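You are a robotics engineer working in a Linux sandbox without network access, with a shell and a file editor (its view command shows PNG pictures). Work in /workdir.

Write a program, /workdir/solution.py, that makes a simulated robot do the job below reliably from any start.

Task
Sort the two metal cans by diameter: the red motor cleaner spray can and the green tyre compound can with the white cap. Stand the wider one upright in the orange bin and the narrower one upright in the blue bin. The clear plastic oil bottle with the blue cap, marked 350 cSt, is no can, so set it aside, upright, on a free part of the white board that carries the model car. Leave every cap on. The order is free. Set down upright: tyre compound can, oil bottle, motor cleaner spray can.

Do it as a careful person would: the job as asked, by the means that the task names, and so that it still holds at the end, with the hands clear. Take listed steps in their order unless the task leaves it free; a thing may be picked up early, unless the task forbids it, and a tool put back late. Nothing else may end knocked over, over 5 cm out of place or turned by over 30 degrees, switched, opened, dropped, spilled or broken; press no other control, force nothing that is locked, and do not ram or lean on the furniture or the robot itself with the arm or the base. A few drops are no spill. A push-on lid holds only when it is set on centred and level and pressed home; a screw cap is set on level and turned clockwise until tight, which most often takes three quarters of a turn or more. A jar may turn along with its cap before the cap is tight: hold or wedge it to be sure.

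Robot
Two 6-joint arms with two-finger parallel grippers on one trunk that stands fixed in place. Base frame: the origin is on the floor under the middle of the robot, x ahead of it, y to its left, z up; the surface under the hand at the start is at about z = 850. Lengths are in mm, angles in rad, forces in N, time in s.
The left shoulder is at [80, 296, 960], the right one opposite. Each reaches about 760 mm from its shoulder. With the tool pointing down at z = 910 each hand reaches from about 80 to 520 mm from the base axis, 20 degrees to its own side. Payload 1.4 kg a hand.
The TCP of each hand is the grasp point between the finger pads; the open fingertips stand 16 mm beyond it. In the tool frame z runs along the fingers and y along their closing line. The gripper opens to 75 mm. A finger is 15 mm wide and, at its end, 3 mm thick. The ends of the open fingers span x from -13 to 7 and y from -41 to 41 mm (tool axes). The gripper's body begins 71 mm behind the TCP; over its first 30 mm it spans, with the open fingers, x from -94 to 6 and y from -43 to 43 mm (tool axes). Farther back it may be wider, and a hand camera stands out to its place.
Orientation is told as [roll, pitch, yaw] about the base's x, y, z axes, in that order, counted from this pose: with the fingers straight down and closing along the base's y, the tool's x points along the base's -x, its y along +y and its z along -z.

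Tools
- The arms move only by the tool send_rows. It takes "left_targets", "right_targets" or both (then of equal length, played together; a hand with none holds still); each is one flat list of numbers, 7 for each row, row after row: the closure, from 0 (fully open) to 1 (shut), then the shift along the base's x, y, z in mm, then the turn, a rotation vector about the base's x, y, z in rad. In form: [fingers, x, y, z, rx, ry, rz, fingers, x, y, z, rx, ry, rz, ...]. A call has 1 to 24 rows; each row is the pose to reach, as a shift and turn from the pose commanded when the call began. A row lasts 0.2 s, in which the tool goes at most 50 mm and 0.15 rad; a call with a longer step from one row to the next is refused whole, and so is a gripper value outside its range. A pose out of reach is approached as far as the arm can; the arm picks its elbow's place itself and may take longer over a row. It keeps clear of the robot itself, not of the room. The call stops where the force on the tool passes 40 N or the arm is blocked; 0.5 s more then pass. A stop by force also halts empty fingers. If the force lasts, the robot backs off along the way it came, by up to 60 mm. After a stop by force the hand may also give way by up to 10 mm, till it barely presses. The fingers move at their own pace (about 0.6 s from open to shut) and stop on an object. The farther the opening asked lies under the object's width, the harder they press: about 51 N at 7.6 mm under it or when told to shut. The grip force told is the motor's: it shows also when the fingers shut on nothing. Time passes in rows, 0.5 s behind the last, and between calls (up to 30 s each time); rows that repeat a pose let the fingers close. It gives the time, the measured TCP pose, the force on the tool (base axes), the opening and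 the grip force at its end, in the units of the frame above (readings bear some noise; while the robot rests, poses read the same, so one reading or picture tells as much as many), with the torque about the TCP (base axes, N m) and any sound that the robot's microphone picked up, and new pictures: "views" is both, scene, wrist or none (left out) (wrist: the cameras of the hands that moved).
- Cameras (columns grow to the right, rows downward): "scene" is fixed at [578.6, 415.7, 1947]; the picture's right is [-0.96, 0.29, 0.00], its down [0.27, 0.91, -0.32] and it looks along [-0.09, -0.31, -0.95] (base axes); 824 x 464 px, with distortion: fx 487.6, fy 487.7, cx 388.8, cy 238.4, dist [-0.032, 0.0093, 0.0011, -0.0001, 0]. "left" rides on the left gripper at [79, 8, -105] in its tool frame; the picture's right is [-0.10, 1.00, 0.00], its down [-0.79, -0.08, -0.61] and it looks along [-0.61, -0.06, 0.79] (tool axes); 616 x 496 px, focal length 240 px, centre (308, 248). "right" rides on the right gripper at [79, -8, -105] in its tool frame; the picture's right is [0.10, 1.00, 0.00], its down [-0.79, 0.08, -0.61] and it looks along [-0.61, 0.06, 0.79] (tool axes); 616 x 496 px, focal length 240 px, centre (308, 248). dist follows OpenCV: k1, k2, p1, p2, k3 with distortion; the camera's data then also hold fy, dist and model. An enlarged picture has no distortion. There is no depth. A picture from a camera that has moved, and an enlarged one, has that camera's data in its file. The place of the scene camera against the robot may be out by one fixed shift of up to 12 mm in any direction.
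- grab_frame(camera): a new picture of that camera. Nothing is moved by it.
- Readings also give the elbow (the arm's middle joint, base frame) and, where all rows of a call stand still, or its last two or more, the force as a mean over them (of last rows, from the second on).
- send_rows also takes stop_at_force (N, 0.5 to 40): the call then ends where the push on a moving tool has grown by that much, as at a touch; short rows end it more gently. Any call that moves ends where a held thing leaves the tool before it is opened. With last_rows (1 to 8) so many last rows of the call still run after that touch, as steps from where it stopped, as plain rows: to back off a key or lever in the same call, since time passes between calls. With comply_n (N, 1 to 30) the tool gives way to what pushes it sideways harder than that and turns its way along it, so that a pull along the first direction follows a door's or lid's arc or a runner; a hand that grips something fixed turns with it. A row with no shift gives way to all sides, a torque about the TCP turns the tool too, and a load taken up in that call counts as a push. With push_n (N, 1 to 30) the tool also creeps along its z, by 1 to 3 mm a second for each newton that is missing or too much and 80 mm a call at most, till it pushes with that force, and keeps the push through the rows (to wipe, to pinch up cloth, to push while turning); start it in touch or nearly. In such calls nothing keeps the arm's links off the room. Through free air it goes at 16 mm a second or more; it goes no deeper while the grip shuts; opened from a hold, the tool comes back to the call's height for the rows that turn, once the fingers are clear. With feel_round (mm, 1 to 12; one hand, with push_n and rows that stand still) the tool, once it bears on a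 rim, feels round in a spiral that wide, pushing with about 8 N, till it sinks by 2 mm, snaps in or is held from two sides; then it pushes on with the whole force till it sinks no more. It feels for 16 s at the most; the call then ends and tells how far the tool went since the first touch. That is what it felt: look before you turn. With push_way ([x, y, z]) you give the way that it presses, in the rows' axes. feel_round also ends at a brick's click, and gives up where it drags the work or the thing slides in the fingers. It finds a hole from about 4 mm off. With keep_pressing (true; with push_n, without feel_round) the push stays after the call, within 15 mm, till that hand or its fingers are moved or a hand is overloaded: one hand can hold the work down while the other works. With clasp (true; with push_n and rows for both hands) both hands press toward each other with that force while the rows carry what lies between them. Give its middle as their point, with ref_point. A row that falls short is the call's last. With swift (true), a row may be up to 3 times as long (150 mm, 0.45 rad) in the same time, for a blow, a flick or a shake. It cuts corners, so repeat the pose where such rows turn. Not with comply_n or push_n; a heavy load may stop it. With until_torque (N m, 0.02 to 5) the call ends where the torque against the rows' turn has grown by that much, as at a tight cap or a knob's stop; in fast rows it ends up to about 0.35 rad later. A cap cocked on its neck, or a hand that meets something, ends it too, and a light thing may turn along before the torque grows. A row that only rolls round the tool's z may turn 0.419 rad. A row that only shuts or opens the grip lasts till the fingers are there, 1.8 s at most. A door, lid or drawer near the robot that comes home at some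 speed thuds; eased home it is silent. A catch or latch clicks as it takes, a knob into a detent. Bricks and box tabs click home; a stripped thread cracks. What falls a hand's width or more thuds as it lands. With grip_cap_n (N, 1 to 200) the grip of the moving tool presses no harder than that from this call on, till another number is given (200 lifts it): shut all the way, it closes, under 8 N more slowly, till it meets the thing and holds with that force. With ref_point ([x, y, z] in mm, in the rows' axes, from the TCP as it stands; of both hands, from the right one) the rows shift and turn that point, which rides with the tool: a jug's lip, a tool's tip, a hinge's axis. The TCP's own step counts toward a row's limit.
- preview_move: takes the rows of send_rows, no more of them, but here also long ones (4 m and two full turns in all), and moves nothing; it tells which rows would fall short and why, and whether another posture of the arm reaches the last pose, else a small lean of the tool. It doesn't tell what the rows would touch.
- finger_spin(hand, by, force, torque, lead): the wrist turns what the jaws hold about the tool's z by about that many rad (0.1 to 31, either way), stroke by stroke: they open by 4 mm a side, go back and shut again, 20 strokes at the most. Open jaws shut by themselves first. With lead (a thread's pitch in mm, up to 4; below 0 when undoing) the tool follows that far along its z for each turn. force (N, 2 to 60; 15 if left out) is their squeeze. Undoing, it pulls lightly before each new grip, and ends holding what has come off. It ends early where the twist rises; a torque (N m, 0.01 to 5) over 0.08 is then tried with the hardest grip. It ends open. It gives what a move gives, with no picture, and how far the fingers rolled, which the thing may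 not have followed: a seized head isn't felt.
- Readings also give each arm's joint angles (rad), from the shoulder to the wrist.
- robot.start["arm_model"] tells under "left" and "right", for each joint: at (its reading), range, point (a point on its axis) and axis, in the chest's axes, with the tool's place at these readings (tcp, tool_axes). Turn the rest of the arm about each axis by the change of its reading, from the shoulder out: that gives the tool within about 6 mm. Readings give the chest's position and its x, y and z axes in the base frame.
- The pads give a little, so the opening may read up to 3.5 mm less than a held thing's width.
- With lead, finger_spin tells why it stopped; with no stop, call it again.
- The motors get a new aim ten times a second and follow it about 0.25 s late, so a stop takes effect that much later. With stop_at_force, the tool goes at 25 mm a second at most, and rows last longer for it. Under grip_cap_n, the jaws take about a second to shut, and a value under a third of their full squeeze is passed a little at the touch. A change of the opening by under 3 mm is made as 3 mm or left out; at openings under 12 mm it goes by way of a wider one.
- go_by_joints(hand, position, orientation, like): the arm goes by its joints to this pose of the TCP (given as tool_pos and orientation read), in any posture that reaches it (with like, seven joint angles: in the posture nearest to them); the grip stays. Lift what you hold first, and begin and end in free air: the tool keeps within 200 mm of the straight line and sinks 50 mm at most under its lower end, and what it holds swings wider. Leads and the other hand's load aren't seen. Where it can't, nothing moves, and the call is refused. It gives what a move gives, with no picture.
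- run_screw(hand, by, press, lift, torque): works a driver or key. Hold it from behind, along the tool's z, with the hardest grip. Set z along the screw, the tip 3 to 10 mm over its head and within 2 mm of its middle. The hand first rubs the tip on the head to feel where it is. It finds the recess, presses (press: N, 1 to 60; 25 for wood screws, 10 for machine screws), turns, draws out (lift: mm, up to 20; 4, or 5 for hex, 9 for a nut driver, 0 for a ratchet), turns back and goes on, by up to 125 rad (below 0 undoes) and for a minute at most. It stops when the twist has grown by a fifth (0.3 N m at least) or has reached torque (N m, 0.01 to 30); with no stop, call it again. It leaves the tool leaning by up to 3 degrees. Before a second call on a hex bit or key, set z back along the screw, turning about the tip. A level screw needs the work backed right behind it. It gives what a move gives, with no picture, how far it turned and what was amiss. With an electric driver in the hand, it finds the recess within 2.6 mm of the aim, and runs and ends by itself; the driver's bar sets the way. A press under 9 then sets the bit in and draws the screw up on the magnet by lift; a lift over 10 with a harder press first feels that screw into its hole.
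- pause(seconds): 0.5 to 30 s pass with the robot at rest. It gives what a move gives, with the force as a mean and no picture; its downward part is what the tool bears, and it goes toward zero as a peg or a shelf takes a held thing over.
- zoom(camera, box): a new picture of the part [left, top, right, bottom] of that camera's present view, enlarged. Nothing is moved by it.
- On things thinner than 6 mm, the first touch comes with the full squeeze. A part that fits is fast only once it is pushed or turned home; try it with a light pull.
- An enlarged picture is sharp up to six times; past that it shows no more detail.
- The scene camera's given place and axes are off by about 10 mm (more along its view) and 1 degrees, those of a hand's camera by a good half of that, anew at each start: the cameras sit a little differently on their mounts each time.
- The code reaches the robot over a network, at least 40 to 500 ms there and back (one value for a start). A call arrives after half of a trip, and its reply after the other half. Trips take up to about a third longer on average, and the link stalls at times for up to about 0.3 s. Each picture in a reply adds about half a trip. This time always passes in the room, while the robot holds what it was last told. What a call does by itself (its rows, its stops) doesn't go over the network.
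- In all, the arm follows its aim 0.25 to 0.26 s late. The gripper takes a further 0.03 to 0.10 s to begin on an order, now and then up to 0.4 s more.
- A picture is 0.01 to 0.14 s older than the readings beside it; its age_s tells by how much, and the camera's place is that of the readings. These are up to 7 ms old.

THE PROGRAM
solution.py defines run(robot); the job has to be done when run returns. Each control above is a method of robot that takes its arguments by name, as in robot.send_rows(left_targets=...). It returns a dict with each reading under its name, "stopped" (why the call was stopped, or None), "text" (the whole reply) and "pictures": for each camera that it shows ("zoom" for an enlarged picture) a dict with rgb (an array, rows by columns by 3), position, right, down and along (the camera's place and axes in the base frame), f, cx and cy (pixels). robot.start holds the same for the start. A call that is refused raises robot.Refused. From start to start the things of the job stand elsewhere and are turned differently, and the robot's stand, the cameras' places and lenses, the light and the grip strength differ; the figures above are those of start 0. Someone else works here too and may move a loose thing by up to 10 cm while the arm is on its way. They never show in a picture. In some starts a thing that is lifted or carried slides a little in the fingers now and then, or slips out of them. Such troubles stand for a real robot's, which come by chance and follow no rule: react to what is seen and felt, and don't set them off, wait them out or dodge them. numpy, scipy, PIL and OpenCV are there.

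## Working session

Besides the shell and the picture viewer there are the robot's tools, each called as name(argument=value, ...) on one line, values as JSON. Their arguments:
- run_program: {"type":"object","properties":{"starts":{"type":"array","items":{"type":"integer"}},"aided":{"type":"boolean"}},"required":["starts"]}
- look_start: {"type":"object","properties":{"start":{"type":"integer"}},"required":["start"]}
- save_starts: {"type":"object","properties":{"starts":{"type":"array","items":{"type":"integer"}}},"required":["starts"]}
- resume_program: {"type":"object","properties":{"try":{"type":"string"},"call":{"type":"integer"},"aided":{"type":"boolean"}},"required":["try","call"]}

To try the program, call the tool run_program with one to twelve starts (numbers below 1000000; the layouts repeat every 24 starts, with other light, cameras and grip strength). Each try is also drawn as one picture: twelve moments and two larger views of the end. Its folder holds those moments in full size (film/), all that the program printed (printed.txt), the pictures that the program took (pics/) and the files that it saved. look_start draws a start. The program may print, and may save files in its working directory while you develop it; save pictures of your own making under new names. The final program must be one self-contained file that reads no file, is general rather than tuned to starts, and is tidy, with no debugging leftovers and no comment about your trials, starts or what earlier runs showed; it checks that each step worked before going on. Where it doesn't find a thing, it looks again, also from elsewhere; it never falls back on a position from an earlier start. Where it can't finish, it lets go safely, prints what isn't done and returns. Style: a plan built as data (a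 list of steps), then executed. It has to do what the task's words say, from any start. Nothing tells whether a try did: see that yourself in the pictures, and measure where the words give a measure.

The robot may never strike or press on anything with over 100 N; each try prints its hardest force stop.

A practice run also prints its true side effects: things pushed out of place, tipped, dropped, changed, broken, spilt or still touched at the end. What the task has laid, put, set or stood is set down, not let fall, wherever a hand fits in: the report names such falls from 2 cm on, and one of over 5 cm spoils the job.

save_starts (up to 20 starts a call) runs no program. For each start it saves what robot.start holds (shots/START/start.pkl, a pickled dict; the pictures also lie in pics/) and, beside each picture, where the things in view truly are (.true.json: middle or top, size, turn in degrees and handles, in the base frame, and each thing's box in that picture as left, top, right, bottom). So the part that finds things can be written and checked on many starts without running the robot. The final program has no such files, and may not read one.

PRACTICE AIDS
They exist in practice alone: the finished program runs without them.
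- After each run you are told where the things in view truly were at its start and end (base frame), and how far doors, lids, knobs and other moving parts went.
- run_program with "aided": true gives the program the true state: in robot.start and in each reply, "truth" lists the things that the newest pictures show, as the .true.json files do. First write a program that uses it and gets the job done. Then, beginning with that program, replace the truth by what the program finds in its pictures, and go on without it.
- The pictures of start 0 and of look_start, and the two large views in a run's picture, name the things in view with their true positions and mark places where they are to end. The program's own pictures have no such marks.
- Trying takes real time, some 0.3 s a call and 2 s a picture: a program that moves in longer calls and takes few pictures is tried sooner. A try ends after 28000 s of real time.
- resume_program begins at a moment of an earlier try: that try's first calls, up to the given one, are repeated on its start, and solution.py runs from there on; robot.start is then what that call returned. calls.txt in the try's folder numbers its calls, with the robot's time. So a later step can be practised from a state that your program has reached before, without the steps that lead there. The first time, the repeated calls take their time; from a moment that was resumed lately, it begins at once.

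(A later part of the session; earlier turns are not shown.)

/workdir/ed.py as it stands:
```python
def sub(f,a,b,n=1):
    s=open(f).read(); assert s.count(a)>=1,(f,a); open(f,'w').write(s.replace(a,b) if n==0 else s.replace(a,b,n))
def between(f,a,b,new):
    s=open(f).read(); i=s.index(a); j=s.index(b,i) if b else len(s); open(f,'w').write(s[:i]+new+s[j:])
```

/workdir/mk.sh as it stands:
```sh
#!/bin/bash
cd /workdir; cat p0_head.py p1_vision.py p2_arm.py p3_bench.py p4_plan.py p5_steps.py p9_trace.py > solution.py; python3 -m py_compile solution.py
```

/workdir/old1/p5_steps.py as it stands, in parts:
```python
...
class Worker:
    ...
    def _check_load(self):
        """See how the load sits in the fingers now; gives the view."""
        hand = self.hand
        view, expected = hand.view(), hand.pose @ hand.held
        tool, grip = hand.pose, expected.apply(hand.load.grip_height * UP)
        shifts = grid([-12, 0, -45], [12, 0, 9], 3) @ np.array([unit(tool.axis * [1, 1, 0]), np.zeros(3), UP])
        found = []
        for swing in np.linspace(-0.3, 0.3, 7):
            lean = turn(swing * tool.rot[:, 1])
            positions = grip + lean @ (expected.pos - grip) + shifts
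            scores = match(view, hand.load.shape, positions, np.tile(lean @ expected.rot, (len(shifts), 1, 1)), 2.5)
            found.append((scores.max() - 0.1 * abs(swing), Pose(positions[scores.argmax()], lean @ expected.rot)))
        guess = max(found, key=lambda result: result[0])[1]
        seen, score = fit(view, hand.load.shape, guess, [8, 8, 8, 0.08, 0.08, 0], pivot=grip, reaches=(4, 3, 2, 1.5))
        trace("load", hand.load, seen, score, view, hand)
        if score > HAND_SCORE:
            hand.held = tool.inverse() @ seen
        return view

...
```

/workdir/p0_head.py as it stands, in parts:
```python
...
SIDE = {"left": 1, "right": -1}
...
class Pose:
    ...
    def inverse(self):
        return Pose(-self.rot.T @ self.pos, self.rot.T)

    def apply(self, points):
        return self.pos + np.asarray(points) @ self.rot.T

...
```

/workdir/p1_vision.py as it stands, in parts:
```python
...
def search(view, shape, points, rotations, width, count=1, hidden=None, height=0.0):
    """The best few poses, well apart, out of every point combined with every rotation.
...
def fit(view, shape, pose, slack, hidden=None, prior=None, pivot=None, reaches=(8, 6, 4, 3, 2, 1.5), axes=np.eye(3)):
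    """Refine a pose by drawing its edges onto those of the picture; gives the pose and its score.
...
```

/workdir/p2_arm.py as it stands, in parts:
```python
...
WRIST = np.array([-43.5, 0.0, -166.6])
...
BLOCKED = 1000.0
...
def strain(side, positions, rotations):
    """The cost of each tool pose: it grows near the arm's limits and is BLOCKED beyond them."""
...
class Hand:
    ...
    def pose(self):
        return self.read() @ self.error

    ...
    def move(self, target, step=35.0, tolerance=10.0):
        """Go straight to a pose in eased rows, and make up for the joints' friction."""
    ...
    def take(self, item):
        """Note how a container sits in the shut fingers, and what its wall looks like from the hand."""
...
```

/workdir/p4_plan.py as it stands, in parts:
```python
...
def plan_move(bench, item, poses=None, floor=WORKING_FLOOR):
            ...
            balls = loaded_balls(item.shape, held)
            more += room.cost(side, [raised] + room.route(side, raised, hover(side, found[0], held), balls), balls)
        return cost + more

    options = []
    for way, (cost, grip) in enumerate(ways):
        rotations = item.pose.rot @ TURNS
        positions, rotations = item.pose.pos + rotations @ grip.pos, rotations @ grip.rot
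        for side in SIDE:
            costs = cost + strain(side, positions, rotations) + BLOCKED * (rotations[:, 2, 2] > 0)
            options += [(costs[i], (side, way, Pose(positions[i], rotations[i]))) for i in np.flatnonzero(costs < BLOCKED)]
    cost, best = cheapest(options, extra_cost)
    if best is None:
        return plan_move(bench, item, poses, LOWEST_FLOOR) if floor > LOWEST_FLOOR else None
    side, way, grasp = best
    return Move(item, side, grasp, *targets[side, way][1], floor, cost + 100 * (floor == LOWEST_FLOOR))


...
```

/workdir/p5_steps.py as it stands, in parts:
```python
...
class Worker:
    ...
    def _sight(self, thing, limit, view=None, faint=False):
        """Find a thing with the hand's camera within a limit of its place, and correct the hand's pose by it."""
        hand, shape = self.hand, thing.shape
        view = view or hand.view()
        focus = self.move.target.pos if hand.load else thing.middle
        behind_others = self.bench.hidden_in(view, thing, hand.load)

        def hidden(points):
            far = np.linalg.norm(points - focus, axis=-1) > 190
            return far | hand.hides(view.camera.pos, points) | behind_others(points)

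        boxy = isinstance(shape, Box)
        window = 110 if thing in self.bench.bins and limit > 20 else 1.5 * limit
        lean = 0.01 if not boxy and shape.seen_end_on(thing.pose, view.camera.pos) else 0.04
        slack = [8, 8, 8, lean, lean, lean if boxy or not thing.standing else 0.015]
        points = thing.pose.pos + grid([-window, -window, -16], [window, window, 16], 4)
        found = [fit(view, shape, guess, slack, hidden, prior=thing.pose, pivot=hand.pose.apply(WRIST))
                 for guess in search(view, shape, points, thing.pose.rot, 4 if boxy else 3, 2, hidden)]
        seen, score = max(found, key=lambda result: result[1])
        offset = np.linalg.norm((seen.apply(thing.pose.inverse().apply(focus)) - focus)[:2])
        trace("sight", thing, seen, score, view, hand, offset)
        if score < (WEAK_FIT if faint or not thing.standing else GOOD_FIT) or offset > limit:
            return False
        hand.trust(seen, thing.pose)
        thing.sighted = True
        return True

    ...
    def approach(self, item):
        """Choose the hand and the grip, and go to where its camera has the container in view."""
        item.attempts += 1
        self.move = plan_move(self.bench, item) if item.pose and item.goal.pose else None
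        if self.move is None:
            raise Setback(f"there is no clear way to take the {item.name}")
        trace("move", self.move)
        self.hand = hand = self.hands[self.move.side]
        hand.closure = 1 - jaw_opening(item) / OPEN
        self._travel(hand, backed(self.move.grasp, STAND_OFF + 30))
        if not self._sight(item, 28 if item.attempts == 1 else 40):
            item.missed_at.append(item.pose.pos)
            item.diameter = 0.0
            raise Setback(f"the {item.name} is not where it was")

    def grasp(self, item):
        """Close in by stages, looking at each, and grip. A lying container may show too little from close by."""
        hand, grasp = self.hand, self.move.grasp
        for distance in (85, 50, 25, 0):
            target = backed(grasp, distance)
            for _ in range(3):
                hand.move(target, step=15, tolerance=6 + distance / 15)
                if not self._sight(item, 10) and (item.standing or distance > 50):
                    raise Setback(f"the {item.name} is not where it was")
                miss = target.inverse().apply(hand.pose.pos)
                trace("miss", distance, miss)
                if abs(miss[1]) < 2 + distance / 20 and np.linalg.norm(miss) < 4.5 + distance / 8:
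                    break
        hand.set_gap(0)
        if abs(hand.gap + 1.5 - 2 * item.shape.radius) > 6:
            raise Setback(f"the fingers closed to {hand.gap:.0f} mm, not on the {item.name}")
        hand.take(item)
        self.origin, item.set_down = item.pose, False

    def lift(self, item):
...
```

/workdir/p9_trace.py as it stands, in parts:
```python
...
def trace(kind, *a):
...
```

```bash
cd /workdir && cat p3_bench.py; cat p9_trace.py
```

```text
# ---------------------------------------------------------------- the bench

WORK_AREA = ([285, -660, TABLE], [740, 660, TABLE])
BARE_AREA = ([300, -640, TABLE], [530, 640, TABLE])
BOARD_AREA = ([620, -450, TABLE], [950, 450, TABLE])
BIN_FLOOR = 3.0
HAND_CAMERA_RANGE = 520.0
PATCH = 230.0
STAY_BONUS, CAP_BONUS = 0.12, 0.15
LYING_PENALTY, LEANING_PENALTY, MISS_PENALTY = 0.05, 0.15, 0.08
TURNS = about_z(np.arange(32) * np.pi / 16)
SMALL_THINGS_TOP = TABLE + 48
CAR_TOP = TABLE + 85


def upright(pose):
    return angle_between(pose.axis, UP) < 0.25


@dataclass(eq=False)
class Thing:
    name: str
    shape: object
    colour: int
    grip_heights: tuple = ()
    pose: Pose = None
    last_seen: Pose = None
    diameter: float = 0.0
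    goal: "Thing" = None
    sighted: bool = False
    missed_at: list = field(default_factory=list)
    set_down: bool = False
    attempts: int = 0

    @property
    def standing(self):
        return upright(self.pose)

    @property
    def middle(self):
        return self.pose.apply(self.shape.height / 2 * UP)

    def covers(self, point, inset=0.0):
        """Whether a point is within a box's outline."""
        return bool(self.pose and (np.abs(self.pose.inverse().apply(point)[:2]) < self.shape.half - inset).all())

    def pillars(self, pose=None):
        """The room that it takes up, as upright pillars (x, y, radius, top)."""
        pose, shape = pose or self.pose, self.shape
        if isinstance(shape, Box):
            points = pose.apply(shape.rows[shape.rows[:, 2] == shape.height, :3])[:, :2]
            return np.unique(np.column_stack([points, np.tile([1, TABLE + shape.height], (len(points), 1))]), axis=0)
        points = pose.apply(np.outer(np.linspace(0, shape.height, 9), UP))
        top = points[:, 2].max() + shape.radius * np.hypot(*pose.axis[:2])
        return np.column_stack([points[:, :2], np.tile([shape.radius, top], (9, 1))])

    def hides(self, eye, points, pose=None):
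        """Which points it hides from the eye."""
        pose, shape = pose or self.pose, self.shape
        if isinstance(shape, Box):
            eye, points = pose.inverse().apply(eye), pose.inverse().apply(points)
            at_rim = points + (eye - points) * np.maximum(shape.height - points[..., 2:], 0) / (eye[2] - points[..., 2:])
            return np.not_equal(*((np.abs(part[..., :2]) < shape.half).all(-1) for part in (points, at_rim)))
        ends = pose.apply(np.outer([0.4 * shape.radius, shape.height - shape.radius], UP))
        return behind_capsule(eye, points, *ends, shape.radius + 3)


class Bench:
    """What stands where, as the scene camera shows it."""

    def __init__(self, robot):
        self.robot = robot
        self.spray_can = Thing("motor cleaner spray can", SPRAY_CAN, RED, grip_heights=(122,))
        self.tyre_can = Thing("tyre compound can", TYRE_CAN, GREEN, grip_heights=(36, 45, 54))
        self.bottle = Thing("oil bottle", OIL_BOTTLE, BLUE, grip_heights=(44, 54, 64))
        self.orange_bin, self.blue_bin = Thing("orange bin", ORANGE_BIN, ORANGE), Thing("blue bin", BLUE_BIN, BLUE)
        self.board, self.cup = Thing("white board", BOARD, LIGHT), Thing("clear cup", CLEAR_CUP, HAZE)
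        self.items = [self.tyre_can, self.spray_can, self.bottle]
        self.bins = [self.orange_bin, self.blue_bin]
        self.correction = None
        self.overview, self.first_overview, self.patch_views = None, None, {}
        self.board_spots = []
        self.clutter = np.zeros((0, 4))

    def room(self, without=None, poses=None, floor=SMALL_THINGS_TOP):
        """Everything in the way, with one thing left out and some at other poses."""
        things = [thing for thing in self.items + self.bins + [self.cup] if thing.pose and thing is not without]
        pillars = [thing.pillars((poses or {}).get(thing)) for thing in things]
        return Room(np.vstack([self.clutter] + pillars), floor)

    def support(self, point):
        """The height of what a thing at this point rests on."""
        if self.board.covers(point):
            return TABLE + BOARD.height
        return TABLE + BIN_FLOOR * any(parts_bin.covers(point) for parts_bin in self.bins)

    def hidden_in(self, view, *left_out):
        """A test for the points that other things hide, apart from those left out."""
        others = [thing for thing in self.items + self.bins if thing.pose and thing not in left_out]
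        return lambda points: np.any([np.zeros(points.shape[:-1], bool)]
                                     + [thing.hides(view.camera.pos, points) for thing in others], axis=0)

    def take_overview(self):
        """A new picture from the scene camera, whose place is checked against the robot's chest plate."""
        reply = self.robot.grab_frame(camera="scene")
        picture = reply["pictures"]["scene"]
        if self.correction is None:
            view, plate = View(picture), CHEST_PLATE_POSE
            guess, = search(view, CHEST_PLATE, plate.pos + grid([-80, -80, 0], [80, 80, 0], 4), plate.rot, 6)
            seen, score = fit(view, CHEST_PLATE, guess, [9, 9, 14] + [0.017] * 3, prior=plate,
                              pivot=view.camera.pos, reaches=(20, 15, 10, 8, 6, 4, 3))
            trace("plate", score, seen.pos - plate.pos)
            self.correction = plate @ seen.inverse() if score > GOOD_FIT else Pose(np.zeros(3))
        self.overview, self.patch_views = View(picture, self.correction), {}
        self.first_overview = self.first_overview or self.overview
        self.overview.compare(self.first_overview)

    def close_up(self, point, extent):
        """An enlarged view of what lies within this extent of a point."""
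        view = self.overview
        half = max(38, extent * view.pixels_per_mm(point))
        centre = np.clip(view.project(point), 10, view.size - 10)
        box = np.r_[np.maximum(centre - half, 0), np.minimum(centre + half, view.size)]
        reply = self.robot.zoom(camera="scene", box=[int(value) for value in box])
        return View(reply["pictures"]["zoom"], self.correction)

    def patches(self, points):
        """The points in groups, each with an enlarged view of its part of the bench."""
        corner = np.array(WORK_AREA[0]) - 1
        cells = (points - corner) // PATCH
        for cell in map(tuple, np.unique(cells, axis=0)):
            if cell not in self.patch_views:
                self.patch_views[cell] = self.close_up(corner + np.add(cell, [0.5, 0.5, 0.3]) * PATCH, PATCH)
            yield self.patch_views[cell], points[(cells == cell).all(1)]

    def guesses(self, thing, hand_view):
        """Lists of poses that a thing may have: where it was, then the best matches standing, then tipped.

        Once a hand's camera has seen it, the scene camera looks for it only where the bench has changed.
        """
        def best(count, turns, rise):
            found = [(rate(view, shape, pose, 2.5) + CAP_BONUS * shape.cap_evidence(view, pose), pose)
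                     for view, part in patches
                     for pose in search(view, shape, part + rise * UP, turns, 2.5, 3, height=shape.height / 2)]
            return [pose for _, pose in sorted(found, key=lambda result: -result[0])[:count]]

        shape, view = thing.shape, hand_view or self.overview
        if thing.last_seen:
            yield [thing.last_seen]
        if thing is self.board:
            yield search(view, shape, grid(*BOARD_AREA, 12), about_z(np.linspace(-0.3, 0.3, 11)), 10, count=3)
            return
        points = grid(*WORK_AREA, 3 if thing in self.items else 7)
        if hand_view:
            points = points[np.linalg.norm(points - view.camera.pos, axis=1) < HAND_CAMERA_RANGE]
        elif thing.sighted:
            points = points[view.tint(CHANGED, points + 0.4 * shape.height * UP, shape.radius + 5) > 0.12]
        if thing in self.bins:
            points = points[view.tint(thing.colour, points + 30 * UP, 50) > 0.03]
            yield search(view, shape, points, TURNS[:16], 6, 3)
            return
        for other in self.items:
            if other is not thing and other.pose:
                points = points[np.linalg.norm((points - other.middle)[:, :2], axis=1) > 30]
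        patches = [(view, points)] if hand_view else list(self.patches(points))
        yield best(4, np.eye(3), shape.height / 2)
        if thing.last_seen and not hand_view:
            yield [pose for tilt, count in ((np.pi / 2, 3), (1.05, 1), (0.5, 1)) for pose in best(
                count, TURNS @ turn([0, tilt, 0]), shape.radius * np.sin(tilt) + shape.height / 2 * np.cos(tilt))]

    def inspect(self, thing, guess, view):
        """Fit a thing near a guessed pose; gives the pose and its score."""
        shape, hidden = thing.shape, self.hidden_in(view, thing)
        middle = guess.apply(shape.height / 2 * UP)
        sine, cosine = np.hypot(*guess.axis[:2]), abs(guess.axis[2])
        if isinstance(shape, Box):
            middle[2] = TABLE + shape.height / 2
            turns = about_z(np.arctan2(guess.rot[1, 0], guess.rot[0, 0]) + np.linspace(-12, 12, 9) / shape.radius)
            slack = [10, 10, 1, 0.005, 0.005, 0.1]
        elif sine < 0.25:
            middle[2] = self.support(middle) + shape.height / 2
            turns, slack = np.eye(3), [10, 10, 1, 0.035, 0.035, 0]
        else:
            middle[2] = self.support(middle) + shape.radius * sine + shape.height / 2 * cosine
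            turns = about_z(np.linspace(-0.15, 0.15, 5)) @ guess.rot
            slack = [10, 10, 1 + 15 * sine * cosine, 0.02 + 0.3 * cosine, 0.02 + 0.3 * cosine, 0.2]
        points = middle + grid([-20, -20, 0], [20, 20, 0], 2.5)
        guess, = search(view, shape, points, turns, 2.5, 1, hidden, shape.height / 2)
        pivot = guess.pos if sine < 0.25 else guess.apply(shape.height / 2 * UP)
        pose, score = fit(view, shape, guess, slack, hidden, pivot=pivot, reaches=(6, 4, 3, 2, 1.5))
        if isinstance(shape, Round):
            score += CAP_BONUS * shape.cap_evidence(view, pose)
        trace("inspect", thing.name, pose.pos, pose.axis, score)
        return pose, score

    def find(self, thing, hand_view=None):
        """Look for a thing in the overview and in close-ups of it, or else in a hand's view."""
        shape = thing.shape
        thing.last_seen = thing.pose or thing.last_seen
        best = (SURE_FIT if hand_view else GOOD_FIT, None, None)
        undisturbed = thing.set_down or not thing.attempts
        for guesses in self.guesses(thing, hand_view):
            stayed = False
            for guess in guesses:
                view = hand_view or self.close_up(guess.apply(shape.height / 2 * UP), max(shape.radius, shape.height / 3) + 55)
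                pose, score = self.inspect(thing, guess, view)
                stayed = guess is thing.last_seen and np.linalg.norm(pose.pos - guess.pos) < 15
                misses = sum(np.linalg.norm(pose.pos - place) < 15 for place in thing.missed_at)
                score += STAY_BONUS * stayed - MISS_PENALTY * misses
                if not upright(guess):
                    if upright(pose) or shape.seen_end_on(pose, view.camera.pos):
                        continue
                    score -= LYING_PENALTY if abs(pose.axis[2]) < 0.25 else LEANING_PENALTY
                best = max(best, (score, pose, view), key=lambda result: result[0])
            if stayed and undisturbed and best[0] > SURE_FIT:
                break
        _, thing.pose, view = best
        if thing in self.items and thing.pose and thing.standing and not thing.diameter:
            thing.diameter = self.measure(thing, view)

    @staticmethod
    def measure(thing, view):
        """A standing container's diameter, from how large it appears."""
        scales = np.linspace(0.8, 1.25, 46)
        top = thing.pose.apply(thing.shape.height * 0.85 * UP)
        positions = thing.pose.pos + np.outer(1 / scales - 1, top - view.camera.pos)
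        scores = match(view, thing.shape, positions, np.tile(thing.pose.rot, (len(scales), 1, 1)), 1.0)
        return 2 * thing.shape.radius * scales[scores.argmax()]

    def map_cup(self):
        """Find the clear cup that stands on the bare part of the bench."""
        def verified(guess):
            view = self.close_up(guess.apply(CLEAR_CUP.height * UP), 160)
            pose, = search(view, CLEAR_CUP, guess.pos + grid([-15, -15, 0], [15, 15, 0], 1.5), np.eye(3), 2)
            trace("cup", pose.pos, rate(view, CLEAR_CUP, pose, 2))
            return rate(view, CLEAR_CUP, pose, 2), pose

        if self.cup.pose and verified(self.cup.pose)[0] > SURE_FIT:
            return
        guesses = search(self.overview, CLEAR_CUP, self.free_points(grid(*BARE_AREA, 3), 15, self.cup), np.eye(3), 3, count=4)
        score, pose = max(map(verified, guesses), key=lambda result: result[0])
        if score > (SURE_FIT if self.cup.pose else GOOD_FIT):
            self.cup.pose = pose

    def map_board(self):
        """Note what stands on the board, and the free spots on it that are nearest to the robot."""
        pose, cell = self.board.pose, 3.0
        view = self.close_up(pose.apply([-70, 0, BOARD.height]), 230)
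        x, y = np.meshgrid(*(np.arange(-half + 4, half - 3, cell) for half in BOARD.half), indexing="ij")
        points = pose.apply(vectors(x, y, BOARD.height))
        pixels = view.project(points)
        light, shown = view.sample(LIGHT, pixels), view.contains(pixels)
        coloured = np.max([view.sample(channel, pixels) for channel in (RED, BLUE, YELLOW)], axis=0) > 0.2
        free = shown & ~coloured & (light > 0.68 * np.percentile(light[shown], 85))
        taken = ndimage.binary_opening(~free, np.ones((2, 2)))
        known = self.hidden_in(view)(points)
        self.clutter = np.array([(*point[:2], 4, CAR_TOP) for point in points[::2, ::2][(taken & ~known)[::2, ::2]]]).reshape(-1, 4)
        if self.bottle.pose:
            taken &= ~self.bottle.hides(view.camera.pos, points)
        space = ndimage.distance_transform_edt(np.pad(~taken, 1))[1:-1, 1:-1] * cell
        peaks = (space > 30) & (space >= np.minimum(ndimage.maximum_filter(space, (1, 15)), 42))
        self.board_spots = []
        for spot in points[peaks][np.argsort(points[peaks][:, 0] - 2 * np.minimum(space[peaks], 42))]:
            if len(self.board_spots) < 8 and all(np.linalg.norm(spot - other) > 22 for other in self.board_spots):
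                self.board_spots.append(spot)
        trace("spots", np.array(self.board_spots))

    def free_points(self, points, space, without):
        """Those of the points that have this much space round them, with one thing left out."""
        pillars = self.room(without).pillars
        apart = np.concatenate([(cdist(part[:, :2], pillars[:, :2]) - pillars[:, 2]).min(1, initial=np.inf)
                                for part in np.array_split(points, 20)])
        return points[apart > space]

    def survey(self):
        self.take_overview()
        for thing in [self.board] + self.items + self.bins:
            self.find(thing)

    def map_surroundings(self):
        self.map_cup()
        if self.board.pose:
            self.map_board()

    def missing(self):
        return [thing for thing in [self.board] + self.items + self.bins if thing.pose is None]

    def assign_goals(self):
        """The wider can goes to the orange bin, the narrower to the blue one, the bottle to the board."""
        narrower, wider = sorted((self.spray_can, self.tyre_can), key=lambda can: can.diameter or 2 * can.shape.radius)
        wider.goal, narrower.goal, self.bottle.goal = self.orange_bin, self.blue_bin, self.board

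    def in_place(self, item):
        """Whether a container is seen standing in or on its goal."""
        inset = item.shape.radius - (0 if item.goal is self.board else 6)
        return bool(item.pose and item.goal and item.standing and item.goal.covers(item.pose.pos, inset))




_log = open("trace.txt", "w", buffering=1)
_n = [0]
_true = {}
np.set_printoptions(precision=2, suppress=True, linewidth=200)


def _draw(view, shape, pose, name):
    im = cv2.resize(view.data["rgb"][..., ::-1], None, fx=1.5, fy=1.5)
    P, _, _, seen = (x[0] for x in placed_edges(view, shape, pose.pos[None], pose.rot[None]))
    for q in (view.project(P[seen]) + 0.5) * 1.5:
        cv2.circle(im, (int(q[0]), int(q[1])), 1, (0, 255, 0), -1)
    _n[0] += 1
    cv2.imwrite(f"fit{_n[0]:03d}_{name}.jpg", im)
    return _n[0]


def trace(kind, *a):
    r1 = lambda x: np.round(x, 1)
    if kind == "send":
        h, r = a
        extra = [l for l in r["text"].split("\n") if "sound" in l.lower() or "heard" in l.lower()]
        a = (h.side[0], r["time"], r1(h.pose.pos), "F", r[h.side + "_force"], "gap", h.gap, r[h.side + "_gripper_force"], r["stopped"] or "", *extra)
    elif kind == "sight":
        t, seen, sc, view, h, off = a
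        n = _draw(view, t.shape, seen, "sight")
        e = h.read().inverse() @ t.pose @ seen.inverse() @ h.pose
        a = (n, t.name[:10], "off", round(float(off)), r1(seen.pos - t.pose.pos), r1(np.degrees(turn_between(t.pose.rot, seen.rot))), "score", round(float(sc), 2), "err", r1(e.pos), r1(np.degrees(turn_between(np.eye(3), e.rot))))
    elif kind == "load":
        t, seen, sc, view, h = a
        n = _draw(view, t.shape, seen, "load")
        e = h.pose @ h.held
        a = (n, t.name[:10], "slid", r1(seen.pos - e.pos), r1(np.degrees(turn_between(e.rot, seen.rot))), "score", round(float(sc), 2))
    elif kind == "move":
        m = a[0]
        a = (m.side, "pitch", round(float(angle_between(m.grasp.axis, -UP)), 2), "grasp", r1(m.grasp.pos), "swing", round(float(np.arctan2(m.grasp.axis[1], m.grasp.axis[0]) - bearing(m.side, m.grasp.pos)), 2), "target", r1(m.target.pos), "cost", round(float(m.cost), 1), m.goal and m.goal.name, m.floor)
    elif kind == "route":
        a = [np.round(p) for p in a[0]]
    elif kind == "truth":
        ch = []
        for t in a[0].get("truth") or []:
            if t["name"] in ("parts bin", "motor cleaner can", "tyre compound can", "damper oil bottle", "measuring cup", "set-up board"):
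                c = np.array(t["centre"], float); k = t["name"]
                if k == "parts bin":
                    near = [q for q in _true if q.startswith("bin") and np.linalg.norm(_true[q] - c) < 125]
                    k = near[0] if near else "bin%d" % c[1]
                if k not in _true or np.linalg.norm(_true[k] - c) > 8:
                    ch.append((k[:9], c.round().tolist(), t.get("yaw"), t.get("tilt")))
                    _true[k] = c
        if not ch:
            return
        a = ch
    elif kind == "mount":
        a = (a[0], np.round(a[1], 2), r1(a[2][0]), r1(a[2][1]))
    elif kind == "spots":
        a = (np.round(a[0].reshape(-1, 3)[:4, :2]).tolist(),)
    print(kind, *[round(float(x), 2) if isinstance(x, (float, np.floating)) else x for x in a], file=_log)


class _Proxy:
    def __init__(self, robot):
        self._r, self.start, self.Refused, self._k = robot, robot.start, robot.Refused, 0
        self._f = open("truth.jsonl", "w", buffering=1)

    def __getattr__(self, name):
        def call(**kw):
            import json
            r = getattr(self._r, name)(**kw)
            self._k += 1
            if r.get("truth"):
                keep = ("parts bin", "motor cleaner can", "tyre compound can", "damper oil bottle", "measuring cup", "set-up board")
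                print(json.dumps([self._k, [t for t in r["truth"] if t["name"] in keep]]), file=self._f)
                trace("truth", r)
            return r
        return call


_run = run


def run(robot):
    _run(_Proxy(robot))
```

View /workdir/runs/024_start86/fit019_sight.jpg

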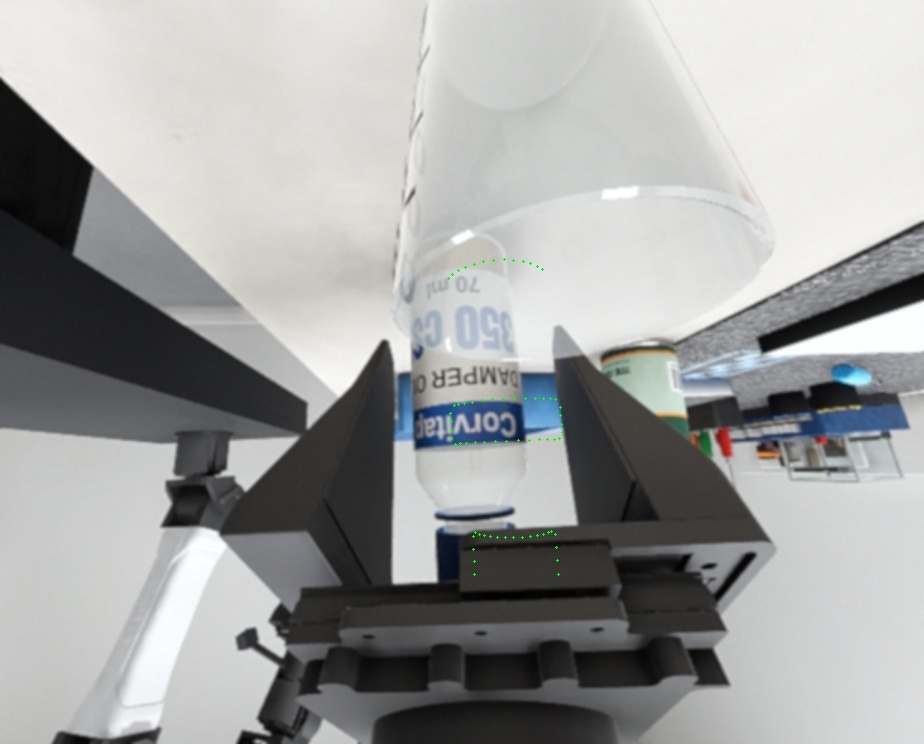

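```bash
cd /workdir && cat > /tmp/e1.py <<'EOF'
from ed import *
sub('p5_steps.py', '''        found = [fit(view, shape, guess, slack, hidden, prior=thing.pose, pivot=hand.pose.apply(WRIST))
                 for guess in search(view, shape, points, thing.pose.rot, 4 if boxy else 3, 2, hidden)]
        seen, score = max(found, key=lambda result: result[1])
        offset = np.linalg.norm((seen.apply(thing.pose.inverse().apply(focus)) - focus)[:2])
''', '''        found = []
        for guess in [thing.pose] + search(view, shape, points, thing.pose.rot, 4 if boxy else 3, 2, hidden):
            seen, score = fit(view, shape, guess, slack, hidden, prior=thing.pose, pivot=hand.pose.apply(WRIST))
            found.append((seen, score, np.linalg.norm((seen.apply(thing.pose.inverse().apply(focus)) - focus)[:2])))
        seen, score, offset = max(found, key=lambda result: result[1] - 0.1 * result[2] / window)
''')
sub('p5_steps.py', '''        """Close in by stages, looking at each, and grip. A lying container may show too little from close by."""''',
'''        """Close in by stages, looking at each, and grip. From close by it may show too little; then the grip tells."""''')
sub('p5_steps.py', '''                if not self._sight(item, 10) and (item.standing or distance > 50):
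                    raise Setback''', '''                if not self._sight(item, 10) and distance > (25 if item.standing else 50):
                    raise Setback''')
sub('p5_steps.py', '''        trace("move", self.move)
''', '''        trace("move", self.move)
        item.failed_ways.append(self.move.grasp.axis)
''')
sub('p5_steps.py', '''        hand.take(item)
''', '''        hand.take(item)
        item.failed_ways.clear()
''')
sub('p3_bench.py', '''    missed_at: list = field(default_factory=list)
''', '''    missed_at: list = field(default_factory=list)
    failed_ways: list = field(default_factory=list)
''')
sub('p4_plan.py', '''        for side in SIDE:
            costs = cost + strain(side, positions, rotations) + BLOCKED * (rotations[:, 2, 2] > 0)
''', '''        repeats = sum(rotations[:, :, 2] @ axis > 0.96 for axis in item.failed_ways)
        for side in SIDE:
            costs = cost + 8 * repeats + strain(side, positions, rotations) + BLOCKED * (rotations[:, 2, 2] > 0)
''')
EOF
PYTHONPATH=. python3 /tmp/e1.py && ./mk.sh && grep -n "sight\|SETBACK" runs/024_start86/trace.txt | sed -n 14,30p; cat summ.py
```

```text
130:SETBACK the oil bottle is not where it was
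160:sight 20 oil bottle off 2 [ 0.4 -2.8  2.6] [-0.4  0.   0. ] score 0.7 err [-0.8 -3.3  0.2] [-1.5 -1.9  1.6]
163:sight 21 oil bottle off 0 [ 0.2  0.2 -1.9] [ 0.2 -0.1 -0. ] score 0.68 err [-1.7 -3.3 -1.3] [-1.4 -2.1  1.6]
166:sight 22 oil bottle off 1 [0.3 1.4 0. ] [ 0.3 -0.2 -0. ] score 0.62 err [-2.3 -3.5 -0.6] [-1.2 -2.4  1.4]
169:sight 23 oil bottle off 1 [-0.3  1.1 -0.2] [ 0.  -0.1 -0. ] score 0.5 err [-3.3 -3.4 -0.1] [-1.2 -2.4  1.4]
172:sight 24 oil bottle off 14 [10.5  8.3 -0.8] [0.9 0.8 0.2] score 0.37 err [ -7.8 -15.9   2.7] [-1.5 -3.4  1.9]
173:SETBACK the oil bottle is not where it was
204:sight 25 oil bottle off 2 [-0.2 -2.6  2.9] [-0.5  0.3  0. ] score 0.68 err [-0.9 -3.4  0.8] [-1.5 -1.9  1.6]
207:sight 26 oil bottle off 0 [-0.4 -0.4 -2. ] [0.1 0.2 0. ] score 0.66 err [-1.7 -3.3 -1. ] [-1.6 -2.1  1.7]
210:sight 27 oil bottle off 1 [ 0.2  1.6 -0.5] [ 0.4 -0.2 -0. ] score 0.62 err [-2.7 -3.5 -0.7] [-1.4 -2.4  1.6]
213:sight 28 oil bottle off 1 [-0.8  0.8 -0.1] [ 0.2  0.2 -0. ] score 0.5 err [-3.3 -3.  -0.2] [-1.5 -2.6  1.6]
216:sight 29 oil bottle off 12 [11.4  5.  -0.3] [0.6 0.2 0.2] score 0.37 err [ -5.  -15.2   1. ] [-1.5 -3.2  1.8]
217:SETBACK the oil bottle is not where it was
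247:sight 30 oil bottle off 3 [ 1.1 -3.5  2.6] [-0.5 -0.1  0. ] score 0.7 err [-0.4 -3.3 -0.2] [-1.5 -2.1  1.7]
250:sight 31 oil bottle off 1 [-0.5  0.3 -1.5] [ 0.1  0.1 -0. ] score 0.67 err [-1.4 -3.  -1.2] [-1.6 -2.1  1.7]
253:sight 32 oil bottle off 1 [ 0.7  1.7 -0.1] [ 0.3 -0.2  0. ] score 0.62 err [-2.2 -3.7 -0.5] [-1.4 -2.4  1.6]
256:sight 33 oil bottle off 2 [-1.   1.2 -0.1] [ 0.1  0.  -0. ] score 0.5 err [-3.3 -3.   0.2] [-1.4 -2.6  1.6]
import sys,glob,re
for d in sorted(glob.glob('runs/%s_start*'%sys.argv[1]),key=lambda d:int(d.split('start')[1])):
    try: L=open(d+'/trace.txt').read().split('\n')
    except: print(d,'no trace'); continue
    ins=[l for l in L if l.startswith('inspect')]; ns=sum(l=='step survey' for l in L)
    si=[(l.split()[1],l.split()[2][:4],int(re.search(r'off (\d+)',l)[1]),float(re.search(r'score (\S+)',l)[1])) for l in L if l.startswith('sight')]
    lo=[(l.split()[1],float(l.split()[-1])) for l in L if l.startswith('load') and float(l.split()[-1])<0.4]
    F=max([sum(float(x)**2 for x in re.search(r'F \[(.*?)\]',l)[1].split(','))**.5 for l in L if l.startswith('send')]+[0])
    sb=[l[8:60] for l in L if l.startswith('SETBACK')]
    mv=[(re.search(r'cost (\S+)',l)[1]) for l in L if l.startswith('move')]
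    dr=[l[:28] for l in L if l.startswith("DROP")]; sb=dr+sb
    print(d[5:],'surveys',ns,'extra',len(ins)-6*ns,'Fmax %.0f'%F,'cost',','.join(mv),'| sight',' '.join('%s:%s:%d:%.2f'%x for x in si if x[2]>22 or x[3]<0.36),'| load',' '.join('%s:%.2f'%x for x in lo),sb or '')
```

```bash
cd /workdir && sed -i 's/distance > (25 if item.standing else 50)/distance > (0 if item.standing else 50)/' p5_steps.py && ./mk.sh && grep -n "if item.standing else 50" solution.py
```

```text
1358:                if not self._sight(item, 10) and distance > (0 if item.standing else 50):
```

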